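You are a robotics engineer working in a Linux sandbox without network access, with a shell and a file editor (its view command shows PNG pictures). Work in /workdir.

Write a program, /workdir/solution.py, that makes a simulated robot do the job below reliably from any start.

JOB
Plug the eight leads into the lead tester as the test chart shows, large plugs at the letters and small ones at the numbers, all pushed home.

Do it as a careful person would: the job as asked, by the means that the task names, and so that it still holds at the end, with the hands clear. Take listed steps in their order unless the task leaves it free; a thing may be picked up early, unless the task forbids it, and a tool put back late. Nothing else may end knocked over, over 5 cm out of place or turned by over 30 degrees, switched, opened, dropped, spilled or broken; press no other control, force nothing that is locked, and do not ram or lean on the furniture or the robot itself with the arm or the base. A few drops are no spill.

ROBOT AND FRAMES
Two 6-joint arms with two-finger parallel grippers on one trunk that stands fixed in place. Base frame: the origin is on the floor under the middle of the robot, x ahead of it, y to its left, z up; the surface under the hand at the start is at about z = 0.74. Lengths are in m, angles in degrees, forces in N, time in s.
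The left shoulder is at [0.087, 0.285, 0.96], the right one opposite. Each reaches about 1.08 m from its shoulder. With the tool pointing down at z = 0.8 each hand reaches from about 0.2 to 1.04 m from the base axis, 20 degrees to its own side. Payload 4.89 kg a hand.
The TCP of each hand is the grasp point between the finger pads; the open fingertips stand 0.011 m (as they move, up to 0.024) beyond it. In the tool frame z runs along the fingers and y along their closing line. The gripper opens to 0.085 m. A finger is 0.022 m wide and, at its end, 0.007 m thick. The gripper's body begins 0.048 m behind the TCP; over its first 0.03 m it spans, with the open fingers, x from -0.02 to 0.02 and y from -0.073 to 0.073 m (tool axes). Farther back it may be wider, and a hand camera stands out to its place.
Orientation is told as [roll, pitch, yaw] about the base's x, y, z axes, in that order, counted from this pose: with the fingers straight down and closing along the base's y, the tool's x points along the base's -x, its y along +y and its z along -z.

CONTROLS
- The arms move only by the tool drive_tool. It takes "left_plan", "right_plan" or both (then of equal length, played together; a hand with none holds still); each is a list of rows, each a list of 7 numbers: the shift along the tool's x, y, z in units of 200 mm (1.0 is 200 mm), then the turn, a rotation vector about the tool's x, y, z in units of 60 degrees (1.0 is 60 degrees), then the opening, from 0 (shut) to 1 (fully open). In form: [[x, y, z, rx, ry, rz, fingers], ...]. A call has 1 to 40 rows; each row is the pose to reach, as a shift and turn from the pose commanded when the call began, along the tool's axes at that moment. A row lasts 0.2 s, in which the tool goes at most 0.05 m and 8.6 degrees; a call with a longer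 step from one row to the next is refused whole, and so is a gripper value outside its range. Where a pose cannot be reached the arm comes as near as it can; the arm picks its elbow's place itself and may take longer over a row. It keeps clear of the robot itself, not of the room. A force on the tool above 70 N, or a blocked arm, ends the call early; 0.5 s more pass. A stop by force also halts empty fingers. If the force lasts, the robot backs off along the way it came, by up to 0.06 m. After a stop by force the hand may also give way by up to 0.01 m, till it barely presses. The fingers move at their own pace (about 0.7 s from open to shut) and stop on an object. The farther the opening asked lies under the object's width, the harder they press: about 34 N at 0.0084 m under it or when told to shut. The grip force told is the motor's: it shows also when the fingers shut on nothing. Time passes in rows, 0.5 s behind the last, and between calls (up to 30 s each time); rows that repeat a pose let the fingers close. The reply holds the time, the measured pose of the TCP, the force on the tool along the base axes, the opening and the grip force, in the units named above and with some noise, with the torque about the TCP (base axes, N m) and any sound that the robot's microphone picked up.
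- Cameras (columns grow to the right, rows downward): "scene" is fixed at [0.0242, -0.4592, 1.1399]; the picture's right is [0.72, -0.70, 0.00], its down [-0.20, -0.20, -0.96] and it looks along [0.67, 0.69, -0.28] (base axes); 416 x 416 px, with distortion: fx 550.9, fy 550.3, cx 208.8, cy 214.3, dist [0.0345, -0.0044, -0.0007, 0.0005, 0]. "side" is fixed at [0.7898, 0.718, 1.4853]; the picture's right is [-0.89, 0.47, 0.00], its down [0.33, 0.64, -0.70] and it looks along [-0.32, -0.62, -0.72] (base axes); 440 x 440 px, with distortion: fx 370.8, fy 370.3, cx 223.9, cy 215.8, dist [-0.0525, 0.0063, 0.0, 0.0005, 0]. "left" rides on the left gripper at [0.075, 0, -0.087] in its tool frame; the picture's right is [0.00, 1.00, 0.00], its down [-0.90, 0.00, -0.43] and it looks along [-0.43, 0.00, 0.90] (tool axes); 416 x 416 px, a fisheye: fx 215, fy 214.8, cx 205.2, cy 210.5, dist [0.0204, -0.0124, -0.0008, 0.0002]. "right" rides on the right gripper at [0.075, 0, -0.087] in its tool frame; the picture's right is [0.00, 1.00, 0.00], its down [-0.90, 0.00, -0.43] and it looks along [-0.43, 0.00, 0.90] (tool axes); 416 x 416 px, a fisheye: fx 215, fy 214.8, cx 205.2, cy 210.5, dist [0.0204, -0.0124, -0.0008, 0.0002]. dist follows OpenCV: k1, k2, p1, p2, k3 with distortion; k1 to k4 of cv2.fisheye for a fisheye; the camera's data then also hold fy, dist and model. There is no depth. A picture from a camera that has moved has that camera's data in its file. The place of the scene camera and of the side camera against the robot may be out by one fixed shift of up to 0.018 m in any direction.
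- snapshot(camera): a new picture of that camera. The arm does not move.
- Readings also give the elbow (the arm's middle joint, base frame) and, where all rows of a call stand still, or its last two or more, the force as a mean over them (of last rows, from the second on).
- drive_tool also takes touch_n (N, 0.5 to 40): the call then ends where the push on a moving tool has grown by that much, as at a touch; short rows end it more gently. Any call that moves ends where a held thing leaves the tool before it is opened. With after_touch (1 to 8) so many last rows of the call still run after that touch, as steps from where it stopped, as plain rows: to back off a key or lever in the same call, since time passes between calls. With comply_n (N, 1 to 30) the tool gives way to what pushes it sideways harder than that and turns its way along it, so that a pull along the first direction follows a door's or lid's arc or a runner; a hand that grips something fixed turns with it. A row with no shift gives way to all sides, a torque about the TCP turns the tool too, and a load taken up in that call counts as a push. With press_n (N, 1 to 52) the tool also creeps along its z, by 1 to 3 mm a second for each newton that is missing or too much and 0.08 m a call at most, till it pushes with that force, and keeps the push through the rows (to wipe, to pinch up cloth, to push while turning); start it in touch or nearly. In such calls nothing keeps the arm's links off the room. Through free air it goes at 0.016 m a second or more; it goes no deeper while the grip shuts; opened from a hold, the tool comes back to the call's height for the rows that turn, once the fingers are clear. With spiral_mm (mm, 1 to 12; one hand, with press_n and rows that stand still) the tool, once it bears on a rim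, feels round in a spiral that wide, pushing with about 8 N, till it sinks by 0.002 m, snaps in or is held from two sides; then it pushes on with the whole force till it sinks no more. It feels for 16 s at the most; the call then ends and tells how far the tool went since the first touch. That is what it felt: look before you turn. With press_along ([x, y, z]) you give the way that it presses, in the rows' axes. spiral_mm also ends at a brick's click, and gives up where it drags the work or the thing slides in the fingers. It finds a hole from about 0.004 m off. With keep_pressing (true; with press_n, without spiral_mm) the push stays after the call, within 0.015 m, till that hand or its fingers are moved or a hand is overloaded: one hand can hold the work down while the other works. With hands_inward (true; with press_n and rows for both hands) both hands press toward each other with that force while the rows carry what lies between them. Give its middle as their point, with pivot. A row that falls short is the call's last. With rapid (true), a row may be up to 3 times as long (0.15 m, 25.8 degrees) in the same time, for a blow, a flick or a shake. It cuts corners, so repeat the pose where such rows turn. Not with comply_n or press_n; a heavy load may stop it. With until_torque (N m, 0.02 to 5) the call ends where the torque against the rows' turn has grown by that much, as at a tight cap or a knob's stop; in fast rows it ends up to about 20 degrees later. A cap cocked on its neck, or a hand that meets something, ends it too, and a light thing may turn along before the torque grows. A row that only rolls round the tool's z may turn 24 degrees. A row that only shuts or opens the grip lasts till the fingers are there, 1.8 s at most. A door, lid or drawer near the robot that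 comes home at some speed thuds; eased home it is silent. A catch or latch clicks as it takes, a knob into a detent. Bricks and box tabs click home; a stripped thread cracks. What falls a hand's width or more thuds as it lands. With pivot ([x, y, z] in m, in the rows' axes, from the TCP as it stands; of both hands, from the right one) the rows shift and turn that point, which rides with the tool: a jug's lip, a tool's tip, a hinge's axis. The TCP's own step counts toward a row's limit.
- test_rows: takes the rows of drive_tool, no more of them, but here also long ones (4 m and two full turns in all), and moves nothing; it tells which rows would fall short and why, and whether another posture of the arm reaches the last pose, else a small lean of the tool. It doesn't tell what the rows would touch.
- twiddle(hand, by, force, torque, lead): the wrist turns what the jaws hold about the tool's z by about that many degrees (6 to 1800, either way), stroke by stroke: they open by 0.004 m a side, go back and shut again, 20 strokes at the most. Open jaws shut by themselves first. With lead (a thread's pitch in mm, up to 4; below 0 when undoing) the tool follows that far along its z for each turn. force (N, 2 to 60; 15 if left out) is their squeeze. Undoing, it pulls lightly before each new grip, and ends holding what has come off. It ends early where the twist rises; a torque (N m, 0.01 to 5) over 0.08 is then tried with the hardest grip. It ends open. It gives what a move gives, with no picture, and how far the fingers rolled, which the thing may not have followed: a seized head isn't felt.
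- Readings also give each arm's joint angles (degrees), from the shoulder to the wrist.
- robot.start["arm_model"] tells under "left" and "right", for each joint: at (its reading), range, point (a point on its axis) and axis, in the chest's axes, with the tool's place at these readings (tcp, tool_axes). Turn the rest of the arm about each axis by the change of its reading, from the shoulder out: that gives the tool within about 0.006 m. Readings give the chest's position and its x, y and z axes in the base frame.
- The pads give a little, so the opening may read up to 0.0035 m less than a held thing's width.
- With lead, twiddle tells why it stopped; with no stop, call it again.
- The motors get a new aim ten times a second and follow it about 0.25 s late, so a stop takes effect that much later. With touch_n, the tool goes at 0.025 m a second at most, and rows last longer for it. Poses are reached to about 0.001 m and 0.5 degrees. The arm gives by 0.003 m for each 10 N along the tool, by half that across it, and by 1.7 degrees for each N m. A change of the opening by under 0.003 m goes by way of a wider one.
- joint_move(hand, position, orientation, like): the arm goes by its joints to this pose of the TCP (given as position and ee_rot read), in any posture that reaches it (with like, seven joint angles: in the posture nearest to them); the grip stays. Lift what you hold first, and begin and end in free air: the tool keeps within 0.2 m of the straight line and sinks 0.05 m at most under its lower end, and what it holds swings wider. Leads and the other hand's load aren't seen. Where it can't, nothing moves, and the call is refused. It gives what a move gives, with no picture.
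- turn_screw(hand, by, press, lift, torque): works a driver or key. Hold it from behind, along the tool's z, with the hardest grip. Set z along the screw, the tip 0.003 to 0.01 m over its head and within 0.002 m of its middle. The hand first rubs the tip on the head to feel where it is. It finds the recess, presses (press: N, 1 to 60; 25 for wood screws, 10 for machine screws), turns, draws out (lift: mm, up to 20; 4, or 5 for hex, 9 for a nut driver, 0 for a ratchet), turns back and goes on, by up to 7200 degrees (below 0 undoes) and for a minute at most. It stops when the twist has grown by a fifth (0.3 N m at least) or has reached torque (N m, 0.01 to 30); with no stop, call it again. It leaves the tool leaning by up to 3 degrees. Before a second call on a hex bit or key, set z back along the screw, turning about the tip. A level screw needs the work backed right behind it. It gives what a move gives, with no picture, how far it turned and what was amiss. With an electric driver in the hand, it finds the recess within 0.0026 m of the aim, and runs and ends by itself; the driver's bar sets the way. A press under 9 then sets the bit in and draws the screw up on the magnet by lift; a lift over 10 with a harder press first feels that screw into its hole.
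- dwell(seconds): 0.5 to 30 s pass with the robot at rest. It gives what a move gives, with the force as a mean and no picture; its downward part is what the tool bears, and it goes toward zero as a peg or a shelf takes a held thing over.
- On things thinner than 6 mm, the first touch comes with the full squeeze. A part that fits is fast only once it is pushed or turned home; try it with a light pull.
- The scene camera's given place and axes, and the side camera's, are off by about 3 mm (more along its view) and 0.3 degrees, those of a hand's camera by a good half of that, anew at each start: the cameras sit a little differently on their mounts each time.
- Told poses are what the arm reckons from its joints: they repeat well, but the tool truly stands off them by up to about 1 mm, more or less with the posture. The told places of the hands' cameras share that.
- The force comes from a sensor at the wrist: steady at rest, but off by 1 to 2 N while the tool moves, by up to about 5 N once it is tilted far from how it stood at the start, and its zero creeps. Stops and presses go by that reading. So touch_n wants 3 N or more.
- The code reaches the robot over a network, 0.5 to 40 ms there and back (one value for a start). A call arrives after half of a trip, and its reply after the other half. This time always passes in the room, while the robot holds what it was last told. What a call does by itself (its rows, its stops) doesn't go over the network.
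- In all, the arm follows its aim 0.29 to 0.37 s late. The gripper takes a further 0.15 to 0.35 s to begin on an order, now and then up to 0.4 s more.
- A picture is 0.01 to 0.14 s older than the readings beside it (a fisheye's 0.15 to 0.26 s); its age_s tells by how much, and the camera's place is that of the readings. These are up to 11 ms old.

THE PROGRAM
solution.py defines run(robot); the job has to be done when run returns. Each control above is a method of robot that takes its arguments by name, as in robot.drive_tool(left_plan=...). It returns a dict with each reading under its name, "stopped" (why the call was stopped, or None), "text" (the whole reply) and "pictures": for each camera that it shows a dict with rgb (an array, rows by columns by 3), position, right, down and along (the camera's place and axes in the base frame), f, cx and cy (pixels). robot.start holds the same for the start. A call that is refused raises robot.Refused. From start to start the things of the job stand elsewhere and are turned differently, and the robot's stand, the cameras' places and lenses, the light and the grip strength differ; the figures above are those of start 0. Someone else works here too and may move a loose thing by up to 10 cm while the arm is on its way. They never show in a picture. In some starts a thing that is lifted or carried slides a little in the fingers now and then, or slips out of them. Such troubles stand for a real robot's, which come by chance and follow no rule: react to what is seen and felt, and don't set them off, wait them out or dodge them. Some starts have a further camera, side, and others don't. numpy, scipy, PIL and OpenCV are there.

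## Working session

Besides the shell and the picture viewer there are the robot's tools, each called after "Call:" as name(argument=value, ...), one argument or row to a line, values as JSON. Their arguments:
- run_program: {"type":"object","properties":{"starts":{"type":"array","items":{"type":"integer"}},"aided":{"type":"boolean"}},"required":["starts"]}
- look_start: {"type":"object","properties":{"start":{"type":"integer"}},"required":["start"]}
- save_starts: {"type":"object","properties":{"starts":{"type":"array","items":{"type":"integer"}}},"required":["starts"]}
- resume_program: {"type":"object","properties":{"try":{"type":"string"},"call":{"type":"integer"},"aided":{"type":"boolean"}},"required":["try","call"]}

Start 0 reads:
t: 0.0
left_position: [0.5622, 0.3821, 1.0638]
left_ee_rot: [0.0, 0.0, 0.0]
left_ft_force: [0.0, 0.0, 0.0]
left_torque: [0.0, 0.0, 0.0]
left_width: 0.0851
left_gripper_force: 0.0
left_joint angles: [-11.1, 0.2, 0.0, 101.4, 101.7, 90.0, -11.1]
left_elbow: [0.0631, 0.4129, 1.385]
right_position: [0.5532, -0.089, 1.0956]
right_ee_rot: [0.1, 0.0, 0.0]
right_ft_force: [0.0, 0.0, 0.0]
right_torque: [0.0, 0.0, 0.0]
right_width: 0.0851
right_gripper_force: 0.0
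right_joint angles: [20.8, 12.0, 0.0, 83.6, 95.6, 89.9, 20.8]
right_elbow: [0.14, -0.382, 1.376]
chest position: [0.0001, 0.0002, 0.9598]
chest axes: [[1.0, 0.0004, 0.0], [-0.0004, 1.0, 0.0], [0.0, 0.0, 1.0]]
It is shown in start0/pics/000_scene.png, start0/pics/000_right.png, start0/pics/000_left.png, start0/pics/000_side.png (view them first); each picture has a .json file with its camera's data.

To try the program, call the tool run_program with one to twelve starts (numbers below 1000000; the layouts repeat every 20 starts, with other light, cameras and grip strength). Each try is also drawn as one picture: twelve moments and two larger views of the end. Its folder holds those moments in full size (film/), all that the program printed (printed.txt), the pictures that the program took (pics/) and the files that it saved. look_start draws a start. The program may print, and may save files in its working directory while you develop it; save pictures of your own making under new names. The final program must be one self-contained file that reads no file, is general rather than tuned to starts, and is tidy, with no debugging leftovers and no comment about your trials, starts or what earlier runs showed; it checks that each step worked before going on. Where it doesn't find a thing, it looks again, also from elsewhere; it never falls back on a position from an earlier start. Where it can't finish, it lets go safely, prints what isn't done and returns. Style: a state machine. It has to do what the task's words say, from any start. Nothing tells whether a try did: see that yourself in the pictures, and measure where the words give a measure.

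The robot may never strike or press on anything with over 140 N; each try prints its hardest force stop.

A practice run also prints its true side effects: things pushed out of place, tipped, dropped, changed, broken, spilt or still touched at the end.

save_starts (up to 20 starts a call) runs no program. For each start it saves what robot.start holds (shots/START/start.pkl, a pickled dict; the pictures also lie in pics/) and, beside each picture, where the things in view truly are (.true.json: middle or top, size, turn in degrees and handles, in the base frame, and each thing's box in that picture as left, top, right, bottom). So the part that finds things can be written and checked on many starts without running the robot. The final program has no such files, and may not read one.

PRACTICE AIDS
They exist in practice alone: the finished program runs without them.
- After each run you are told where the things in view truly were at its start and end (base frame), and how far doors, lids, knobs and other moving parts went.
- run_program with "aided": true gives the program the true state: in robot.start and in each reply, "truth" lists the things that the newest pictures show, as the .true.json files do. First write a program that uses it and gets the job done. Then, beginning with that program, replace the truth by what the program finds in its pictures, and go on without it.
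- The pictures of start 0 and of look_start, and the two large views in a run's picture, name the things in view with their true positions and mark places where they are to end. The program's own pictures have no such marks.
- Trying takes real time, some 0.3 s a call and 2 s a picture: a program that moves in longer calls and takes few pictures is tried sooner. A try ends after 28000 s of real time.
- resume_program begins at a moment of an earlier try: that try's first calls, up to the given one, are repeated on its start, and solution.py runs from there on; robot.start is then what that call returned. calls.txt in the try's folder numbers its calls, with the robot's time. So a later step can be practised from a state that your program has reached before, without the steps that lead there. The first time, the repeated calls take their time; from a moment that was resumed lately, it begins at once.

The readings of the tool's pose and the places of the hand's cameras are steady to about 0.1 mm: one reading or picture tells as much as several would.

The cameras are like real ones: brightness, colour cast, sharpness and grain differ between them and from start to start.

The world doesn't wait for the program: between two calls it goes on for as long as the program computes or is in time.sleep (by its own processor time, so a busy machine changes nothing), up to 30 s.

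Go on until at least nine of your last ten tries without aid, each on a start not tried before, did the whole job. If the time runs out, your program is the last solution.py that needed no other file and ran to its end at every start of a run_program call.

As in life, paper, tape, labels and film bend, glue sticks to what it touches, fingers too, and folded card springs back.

```bash
cd /workdir; ls -laR . | head -50; nproc; free -g; python3 -V; cat start0/pics/*.json
```

```text
.:
total 16
drwxr-xr-x  4 agent agent 4096 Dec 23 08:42 .
drwxr-xr-x 22 root  root  4096 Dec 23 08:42 ..
drwxr-xr-x  2 agent agent 4096 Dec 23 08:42 pics
drwxr-xr-x  3 agent agent 4096 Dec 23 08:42 start0

./pics:
total 8
drwxr-xr-x 2 agent agent 4096 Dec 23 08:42 .
drwxr-xr-x 4 agent agent 4096 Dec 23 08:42 ..

./start0:
total 12
drwxr-xr-x 3 agent agent 4096 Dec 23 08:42 .
drwxr-xr-x 4 agent agent 4096 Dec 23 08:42 ..
drwxr-xr-x 2 agent agent 4096 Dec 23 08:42 pics

./start0/pics:
total 1172
drwxr-xr-x 2 agent agent   4096 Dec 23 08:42 .
drwxr-xr-x 3 agent agent   4096 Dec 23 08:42 ..
-rw-r--r-- 1 agent agent    274 Jan  1  1970 000_left.json
-rw-r--r-- 1 agent agent 278192 Jan  1  1970 000_left.png
-rw-r--r-- 1 agent agent    273 Jan  1  1970 000_right.json
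-rw-r--r-- 1 agent agent 275464 Jan  1  1970 000_right.png
-rw-r--r-- 1 agent agent    277 Jan  1  1970 000_scene.json
-rw-r--r-- 1 agent agent 302948 Jan  1  1970 000_scene.png
-rw-r--r-- 1 agent agent    271 Jan  1  1970 000_side.json
-rw-r--r-- 1 agent agent 312142 Jan  1  1970 000_side.png
2
               total        used        free      shared  buff/cache   available
Mem:               3           0           3           0           0           3
Swap:              0           0           0
Python 3.13.15
{"position": [0.4865, 0.3817, 1.1515], "right": [0.0008, 1.0, -0.0009], "down": [0.9019, -0.0003, 0.4322], "along": [0.4322, -0.0012, -0.9019], "f": 215.0, "cx": 205.2, "cy": 210.5, "fy": 214.8, "dist": [0.0204, -0.0124, -0.0008, 0.0002], "model": "fisheye", "age_s": 0.239}{"position": [0.4788, -0.0891, 1.1824], "right": [0.0008, 1.0, 0.0006], "down": [0.9017, -0.0009, 0.4325], "along": [0.4325, 0.0003, -0.9017], "f": 215.0, "cx": 205.2, "cy": 210.5, "fy": 214.8, "dist": [0.0204, -0.0124, -0.0008, 0.0002], "model": "fisheye", "age_s": 0.182}{"position": [0.0242, -0.4592, 1.1399], "right": [0.7164, -0.6976, 0.0], "down": [-0.1981, -0.2035, -0.9588], "along": [0.6689, 0.6869, -0.284], "f": 550.9, "cx": 208.8, "cy": 214.3, "fy": 550.3, "dist": [0.0345, -0.0044, -0.0007, 0.0005, 0], "model": "radial", "age_s": 0.025}{"position": [0.7898, 0.718, 1.4853], "right": [-0.8853, 0.4651, 0.0], "down": [0.3338, 0.6353, -0.6964], "along": [-0.3239, -0.6165, -0.7176], "f": 370.8, "cx": 223.9, "cy": 215.8, "fy": 370.3, "dist": [-0.0525, 0.0063, 0.0, 0.0005, 0], "model": "radial", "age_s": 0.04}
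```

View /workdir/start0/pics/000_scene.png

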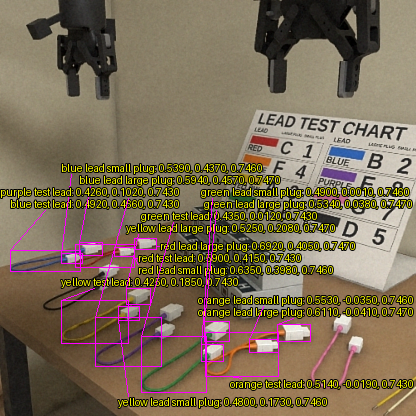

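View /workdir/start0/pics/000_right.png

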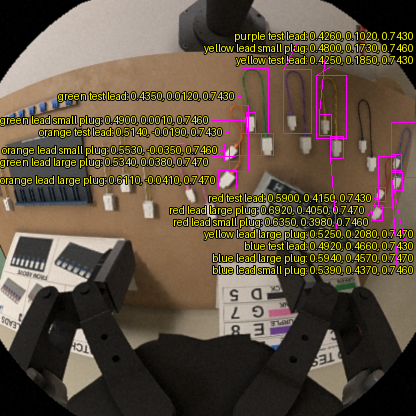

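View /workdir/start0/pics/000_left.png

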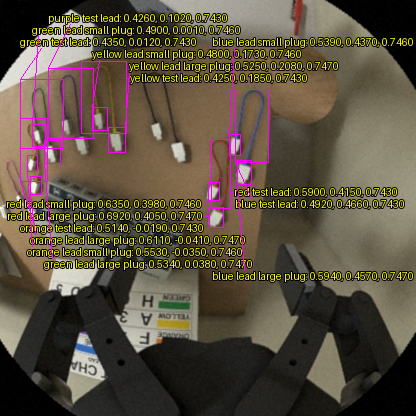

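View /workdir/start0/pics/000_side.png

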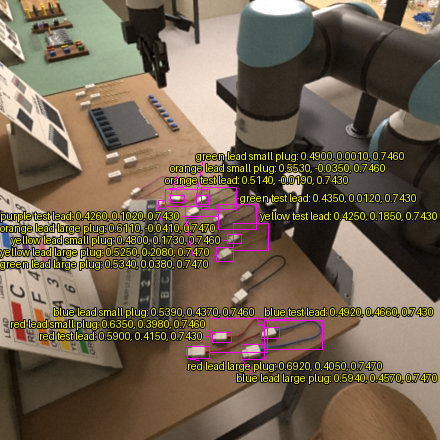

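Call:
save_starts(
  starts=[0,1,2,3,4,5,6,7,8,9,10,11,12,13,14,15,16,17,18,19],
)

```text
shots/0: start.pkl, pics/000_scene.true.json, pics/000_right.true.json, pics/000_left.true.json, pics/000_side.true.json
shots/1: start.pkl, pics/000_scene.true.json, pics/000_right.true.json, pics/000_left.true.json, pics/000_side.true.json
shots/2: start.pkl, pics/000_scene.true.json, pics/000_right.true.json, pics/000_left.true.json, pics/000_side.true.json
shots/3: start.pkl, pics/000_scene.true.json, pics/000_right.true.json, pics/000_left.true.json, pics/000_side.true.json
shots/4: start.pkl, pics/000_scene.true.json, pics/000_right.true.json, pics/000_left.true.json, pics/000_side.true.json
shots/5: start.pkl, pics/000_scene.true.json, pics/000_right.true.json, pics/000_left.true.json, pics/000_side.true.json
shots/6: start.pkl, pics/000_scene.true.json, pics/000_right.true.json, pics/000_left.true.json, pics/000_side.true.json
shots/7: start.pkl, pics/000_scene.true.json, pics/000_right.true.json, pics/000_left.true.json, pics/000_side.true.json
shots/8: start.pkl, pics/000_scene.true.json, pics/000_right.true.json, pics/000_left.true.json, pics/000_side.true.json
shots/9: start.pkl, pics/000_scene.true.json, pics/000_right.true.json, pics/000_left.true.json, pics/000_side.true.json
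shots/10: start.pkl, pics/000_scene.true.json, pics/000_right.true.json, pics/000_left.true.json, pics/000_side.true.json
shots/11: start.pkl, pics/000_scene.true.json, pics/000_right.true.json, pics/000_left.true.json, pics/000_side.true.json
shots/12: start.pkl, pics/000_scene.true.json, pics/000_right.true.json, pics/000_left.true.json, pics/000_side.true.json
shots/13: start.pkl, pics/000_scene.true.json, pics/000_right.true.json, pics/000_left.true.json, pics/000_side.true.json
shots/14: start.pkl, pics/000_scene.true.json, pics/000_right.true.json, pics/000_left.true.json, pics/000_side.true.json
shots/15: start.pkl, pics/000_scene.true.json, pics/000_right.true.json, pics/000_left.true.json, pics/000_side.true.json
shots/16: start.pkl, pics/000_scene.true.json, pics/000_right.true.json, pics/000_left.true.json, pics/000_side.true.json
shots/17: start.pkl, pics/000_scene.true.json, pics/000_right.true.json, pics/000_left.true.json, pics/000_side.true.json
shots/18: start.pkl, pics/000_scene.true.json, pics/000_right.true.json, pics/000_left.true.json, pics/000_side.true.json
shots/19: start.pkl, pics/000_scene.true.json, pics/000_right.true.json, pics/000_left.true.json, pics/000_side.true.json
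```

```bash
cd /workdir; ls shots/0 shots/0/pics; cat shots/0/pics/000_side.true.json; echo; python3 -c "
import pickle
d=pickle.load(open('shots/0/start.pkl','rb'))
for k,v in d.items():
    if k=='pictures':
        for c,p in v.items(): print(c,{a:(b if a!='rgb' else b.shape) for a,b in p.items()})
    else: print(k,':',v)
"; pip list 2>/dev/null
```

```text
shots/0:
pics
start.pkl

shots/0/pics:
000_left.json
000_left.png
000_left.true.json
000_right.json
000_right.png
000_right.true.json
000_scene.json
000_scene.png
000_scene.true.json
000_side.json
000_side.png
000_side.true.json
{"time_s": 0.0, "things": [{"name": "red test lead", "centre": [0.59, 0.415, 0.743], "corners": [[0.538, 0.42, 0.742], [0.54, 0.397, 0.742], [0.673, 0.414, 0.747], [0.673, 0.414, 0.747]], "top_z": 0.748, "box": [209, 318, 267, 352]}, {"name": "red lead large plug", "centre": [0.692, 0.405, 0.747], "size": [0.02, 0.015, 0.046], "yaw": -114.0, "tilt": 90, "foot_top_z": [0.74, 0.755], "box": [187, 346, 209, 358]}, {"name": "red lead small plug", "centre": [0.635, 0.398, 0.746], "size": [0.015, 0.012, 0.04], "yaw": -114.0, "tilt": 90, "foot_top_z": [0.74, 0.752], "box": [212, 332, 231, 342]}, {"name": "orange test lead", "centre": [0.514, -0.019, 0.743], "corners": [[0.462, -0.017, 0.742], [0.463, -0.035, 0.742], [0.594, -0.028, 0.747], [0.594, -0.028, 0.747]], "top_z": 0.748, "box": [165, 189, 209, 206]}, {"name": "orange lead large plug", "centre": [0.611, -0.041, 0.747], "size": [0.02, 0.015, 0.046], "yaw": -128.0, "tilt": 90, "foot_top_z": [0.74, 0.755], "box": [158, 200, 165, 208]}, {"name": "orange lead small plug", "centre": [0.553, -0.035, 0.746], "size": [0.015, 0.012, 0.04], "yaw": -128.0, "tilt": 90, "foot_top_z": [0.74, 0.752], "box": [170, 195, 184, 202]}, {"name": "yellow test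 lead", "centre": [0.425, 0.185, 0.743], "corners": [[0.377, 0.189, 0.742], [0.377, 0.164, 0.742], [0.504, 0.206, 0.747], [0.504, 0.206, 0.747]], "top_z": 0.748, "box": [233, 223, 268, 250]}, {"name": "yellow lead large plug", "centre": [0.525, 0.208, 0.747], "size": [0.02, 0.015, 0.046], "yaw": -83.0, "tilt": 90, "foot_top_z": [0.74, 0.755], "box": [216, 247, 233, 261]}, {"name": "yellow lead small plug", "centre": [0.48, 0.173, 0.746], "size": [0.015, 0.012, 0.04], "yaw": -83.0, "tilt": 90, "foot_top_z": [0.74, 0.752], "box": [227, 234, 241, 243]}, {"name": "green test lead", "centre": [0.435, 0.012, 0.743], "corners": [[0.383, 0.013, 0.742], [0.388, -0.01, 0.742], [0.513, 0.035, 0.747], [0.513, 0.035, 0.747]], "top_z": 0.748, "box": [201, 187, 236, 209]}, {"name": "green lead large plug", "centre": [0.534, 0.038, 0.747], "size": [0.02, 0.015, 0.046], "yaw": -82.0, "tilt": 90, "foot_top_z": [0.74, 0.755], "box": [185, 206, 201, 218]}, {"name": "green lead small plug", "centre": [0.49, 0.001, 0.746], "size": [0.015, 0.012, 0.04], "yaw": -82.0, "tilt": 90, "foot_top_z": [0.74, 0.752], "box": [196, 195, 208, 204]}, {"name": "blue test lead", "centre": [0.492, 0.466, 0.743], "corners": [[0.439, 0.461, 0.742], [0.573, 0.461, 0.747], [0.573, 0.461, 0.747], [0.443, 0.485, 0.742]], "top_z": 0.748, "box": [264, 320, 322, 349]}, {"name": "blue lead large plug", "centre": [0.594, 0.457, 0.747], "size": [0.02, 0.015, 0.046], "yaw": -102.0, "tilt": 90, "foot_top_z": [0.74, 0.755], "box": [241, 344, 264, 359]}, {"name": "blue lead small plug", "centre": [0.539, 0.437, 0.746], "size": [0.015, 0.012, 0.04], "yaw": -102.0, "tilt": 90, "foot_top_z": [0.74, 0.752], "box": [261, 327, 279, 338]}, {"name": "purple test lead", "centre": [0.426, 0.102, 0.743], "corners": [[0.377, 0.106, 0.742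], [0.379, 0.08, 0.742], [0.504, 0.124, 0.747], [0.504, 0.124, 0.747]], "top_z": 0.748, "box": [218, 204, 256, 229]}]}
stopped : None
text : t: 0.0
left_position: [0.5622, 0.3821, 1.0638]
left_ee_rot: [0.0, 0.0, 0.0]
left_ft_force: [0.0, 0.0, 0.0]
left_torque: [0.0, 0.0, 0.0]
left_width: 0.0851
left_gripper_force: 0.0
left_joint angles: [-11.1, 0.2, 0.0, 101.4, 101.7, 90.0, -11.1]
left_elbow: [0.0631, 0.4129, 1.385]
right_position: [0.5532, -0.089, 1.0956]
right_ee_rot: [0.1, 0.0, 0.0]
right_ft_force: [0.0, 0.0, 0.0]
right_torque: [0.0, 0.0, 0.0]
right_width: 0.0851
right_gripper_force: 0.0
right_joint angles: [20.8, 12.0, 0.0, 83.6, 95.6, 89.9, 20.8]
right_elbow: [0.14, -0.382, 1.376]
chest position: [0.0001, 0.0002, 0.9598]
chest axes: [[1.0, 0.0004, 0.0], [-0.0004, 1.0, 0.0], [0.0, 0.0, 1.0]]
t : 0.0
left_position : [0.5622, 0.3821, 1.0638]
left_ee_rot : [0.0, 0.0, 0.0]
left_ft_force : [0.0, 0.0, 0.0]
left_torque : [0.0, 0.0, 0.0]
left_width : 0.0851
left_gripper_force : 0.0
left_joint angles : [-11.1, 0.2, 0.0, 101.4, 101.7, 90.0, -11.1]
left_elbow : [0.0631, 0.4129, 1.385]
right_position : [0.5532, -0.089, 1.0956]
right_ee_rot : [0.1, 0.0, 0.0]
right_ft_force : [0.0, 0.0, 0.0]
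right_torque : [0.0, 0.0, 0.0]
right_width : 0.0851
right_gripper_force : 0.0
right_joint angles : [20.8, 12.0, 0.0, 83.6, 95.6, 89.9, 20.8]
right_elbow : [0.14, -0.382, 1.376]
chest position : [0.0001, 0.0002, 0.9598]
chest axes : [[1.0, 0.0004, 0.0], [-0.0004, 1.0, 0.0], [0.0, 0.0, 1.0]]
scene {'position': array([ 0.0242, -0.4592,  1.1399]), 'right': array([ 0.7164, -0.6976,  0.    ]), 'down': array([-0.1981, -0.2035, -0.9588]), 'along': array([ 0.6689,  0.6869, -0.284 ]), 'f': 550.9, 'cx': 208.8, 'cy': 214.3, 'fy': 550.3, 'dist': array([ 0.0345, -0.0044, -0.0007,  0.0005,  0.    ]), 'model': 'radial', 'age_s': 0.025, 'rgb': (416, 416, 3)}
right {'position': array([ 0.4788, -0.0891,  1.1824]), 'right': array([8.e-04, 1.e+00, 6.e-04]), 'down': array([ 9.017e-01, -9.000e-04,  4.325e-01]), 'along': array([ 4.325e-01,  3.000e-04, -9.017e-01]), 'f': 215.0, 'cx': 205.2, 'cy': 210.5, 'fy': 214.8, 'dist': array([ 0.0204, -0.0124, -0.0008,  0.0002]), 'model': 'fisheye', 'age_s': 0.182, 'rgb': (416, 416, 3)}
left {'position': array([0.4865, 0.3817, 1.1515]), 'right': array([ 8.e-04,  1.e+00, -9.e-04]), 'down': array([ 9.019e-01, -3.000e-04,  4.322e-01]), 'along': array([ 0.4322, -0.0012, -0.9019]), 'f': 215.0, 'cx': 205.2, 'cy': 210.5, 'fy': 214.8, 'dist': array([ 0.0204, -0.0124, -0.0008,  0.0002]), 'model': 'fisheye', 'age_s': 0.239, 'rgb': (416, 416, 3)}
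side {'position': array([0.7898, 0.718 , 1.4853]), 'right': array([-0.8853,  0.4651,  0.    ]), 'down': array([ 0.3338,  0.6353, -0.6964]), 'along': array([-0.3239, -0.6165, -0.7176]), 'f': 370.8, 'cx': 223.9, 'cy': 215.8, 'fy': 370.3, 'dist': array([-0.0525,  0.0063,  0.    ,  0.0005,  0.    ]), 'model': 'radial', 'age_s': 0.04, 'rgb': (440, 440, 3)}
arm_model : {'left': {'at': [-11.09, 0.22, 0.0, 101.43, 101.67, 90.0, -11.12], 'range': [[-170.0, 170.0], [-95.0, 112.0], [0.0, 0.0], [2.0, 164.0], [-66.0, 273.0], [-170.0, 170.0], [-175.0, 175.0]], 'point': [[0.06, 0.42, 0.0], [0.0865, 0.2846, 0.0], [0.0865, 0.2846, 0.0], [0.063, 0.4134, 0.425], [0.4397, 0.4873, 0.3458], [0.4641, 0.3627, 0.3458], [0.5623, 0.3819, 0.2459]], 'axis': [[0.0, 0.0, -1.0], [-0.1923, 0.9813, 0.0], [0.0, 0.0, 0.0], [-0.1923, 0.9813, 0.0], [0.1923, -0.9813, 0.0], [0.9813, 0.1923, 0.0003], [-0.0003, -0.0001, 1.0]], 'slides': [False, False, False, False, False, False, False], 'tcp': [0.5623, 0.3819, 0.1038], 'tool_axes': [[-1.0, 0.0006, -0.0003], [0.0006, 1.0, 0.0001], [0.0003, 0.0001, -1.0]]}, 'right': {'at': [20.78, 11.97, 0.0, 83.59, 95.62, 89.94, 20.81], 'range': [[-170.0, 170.0], [-95.0, 112.0], [0.0, 0.0], [2.0, 164.0], [-66.0, 273.0], [-170.0, 170.0], [-175.0, 175.0]], 'point': [[0.06, -0.42, 0.0], [0.011, -0.291, 0.0], [0.011, -0.291, 0.0], [0.1399, -0.3822, 0.4158], [0.5047, -0.2438, 0.3778], [0.4596, -0.125, 0.3778], [0.5532, -0.0894, 0.2779]], 'axis': [[0.0, 0.0, 1.0], [-0.3548, 0.9349, 0.0], [0.0, 0.0, 0.0], [-0.3548, 0.9349, 0.0], [0.3548, -0.9349, 0.0], [-0.9349, -0.3548, -0.0009], [0.0005, 0.0013, -1.0]], 'slides': [False, False, False, False, False, False, False], 'tcp': [0.5532, -0.0892, 0.1358], 'tool_axes': [[-1.0, 0.0004, -0.0005], [0.0004, 1.0, 0.0013], [0.0005, 0.0013, -1.0]]}}
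```

```bash
cd /workdir; mkdir -p dev v; cat > dev/mont.py <<'E'
import sys, cv2, numpy as np
def mont(files, out, cols=2, scale=2, crop=None, interp=cv2.INTER_CUBIC):
    ims=[]
    for f in files:
        im=cv2.imread(f) if isinstance(f,str) else f
        if crop: im=im[crop[1]:crop[3],crop[0]:crop[2]]
        ims.append(cv2.resize(im,None,fx=scale,fy=scale,interpolation=interp))
    h=max(i.shape[0] for i in ims); w=max(i.shape[1] for i in ims)
    rows=(len(ims)+cols-1)//cols
    M=np.zeros((rows*h,cols*w,3),np.uint8)
    for k,i in enumerate(ims):
        M[(k//cols)*h:(k//cols)*h+i.shape[0],(k%cols)*w:(k%cols)*w+i.shape[1]]=i
    cv2.imwrite(out,M)
if __name__=='__main__':
    mont(sys.argv[4:],sys.argv[1],int(sys.argv[2]),float(sys.argv[3]))
E
python3 dev/mont.py v/a.png 2 2 shots/0/pics/000_{scene,side,left,right}.png
python3 dev/mont.py v/b.png 5 1 shots/{0..19}/pics/000_scene.png
python3 dev/mont.py v/c.png 5 1 shots/{0..19}/pics/000_side.png
python3 dev/mont.py v/d.png 5 1 shots/{0..19}/pics/000_left.png
python3 dev/mont.py v/e.png 5 1 shots/{0..19}/pics/000_right.png; python3 -c "
import importlib
for m in 'numpy scipy PIL cv2 matplotlib torch sklearn skimage numba mujoco'.split():
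    try: print(m, importlib.import_module(m).__version__)
    except Exception as e: print(m,'no')
"; which gcc g++ cc; fc-list | head; find / -name "*.ttf" 2>/dev/null | head
```

```text
numpy 2.3.5
scipy 1.16.1
PIL 12.3.0
cv2 4.12.0
matplotlib no
torch no
sklearn no
skimage no
numba no
mujoco 3.10.0
which: no g++ in (/usr/local/sbin:/usr/local/bin:/usr/sbin:/usr/bin:/sbin:/bin)
which: no cc in (/usr/local/sbin:/usr/local/bin:/usr/sbin:/usr/bin:/sbin:/bin)
bash: fc-list: command not found
```

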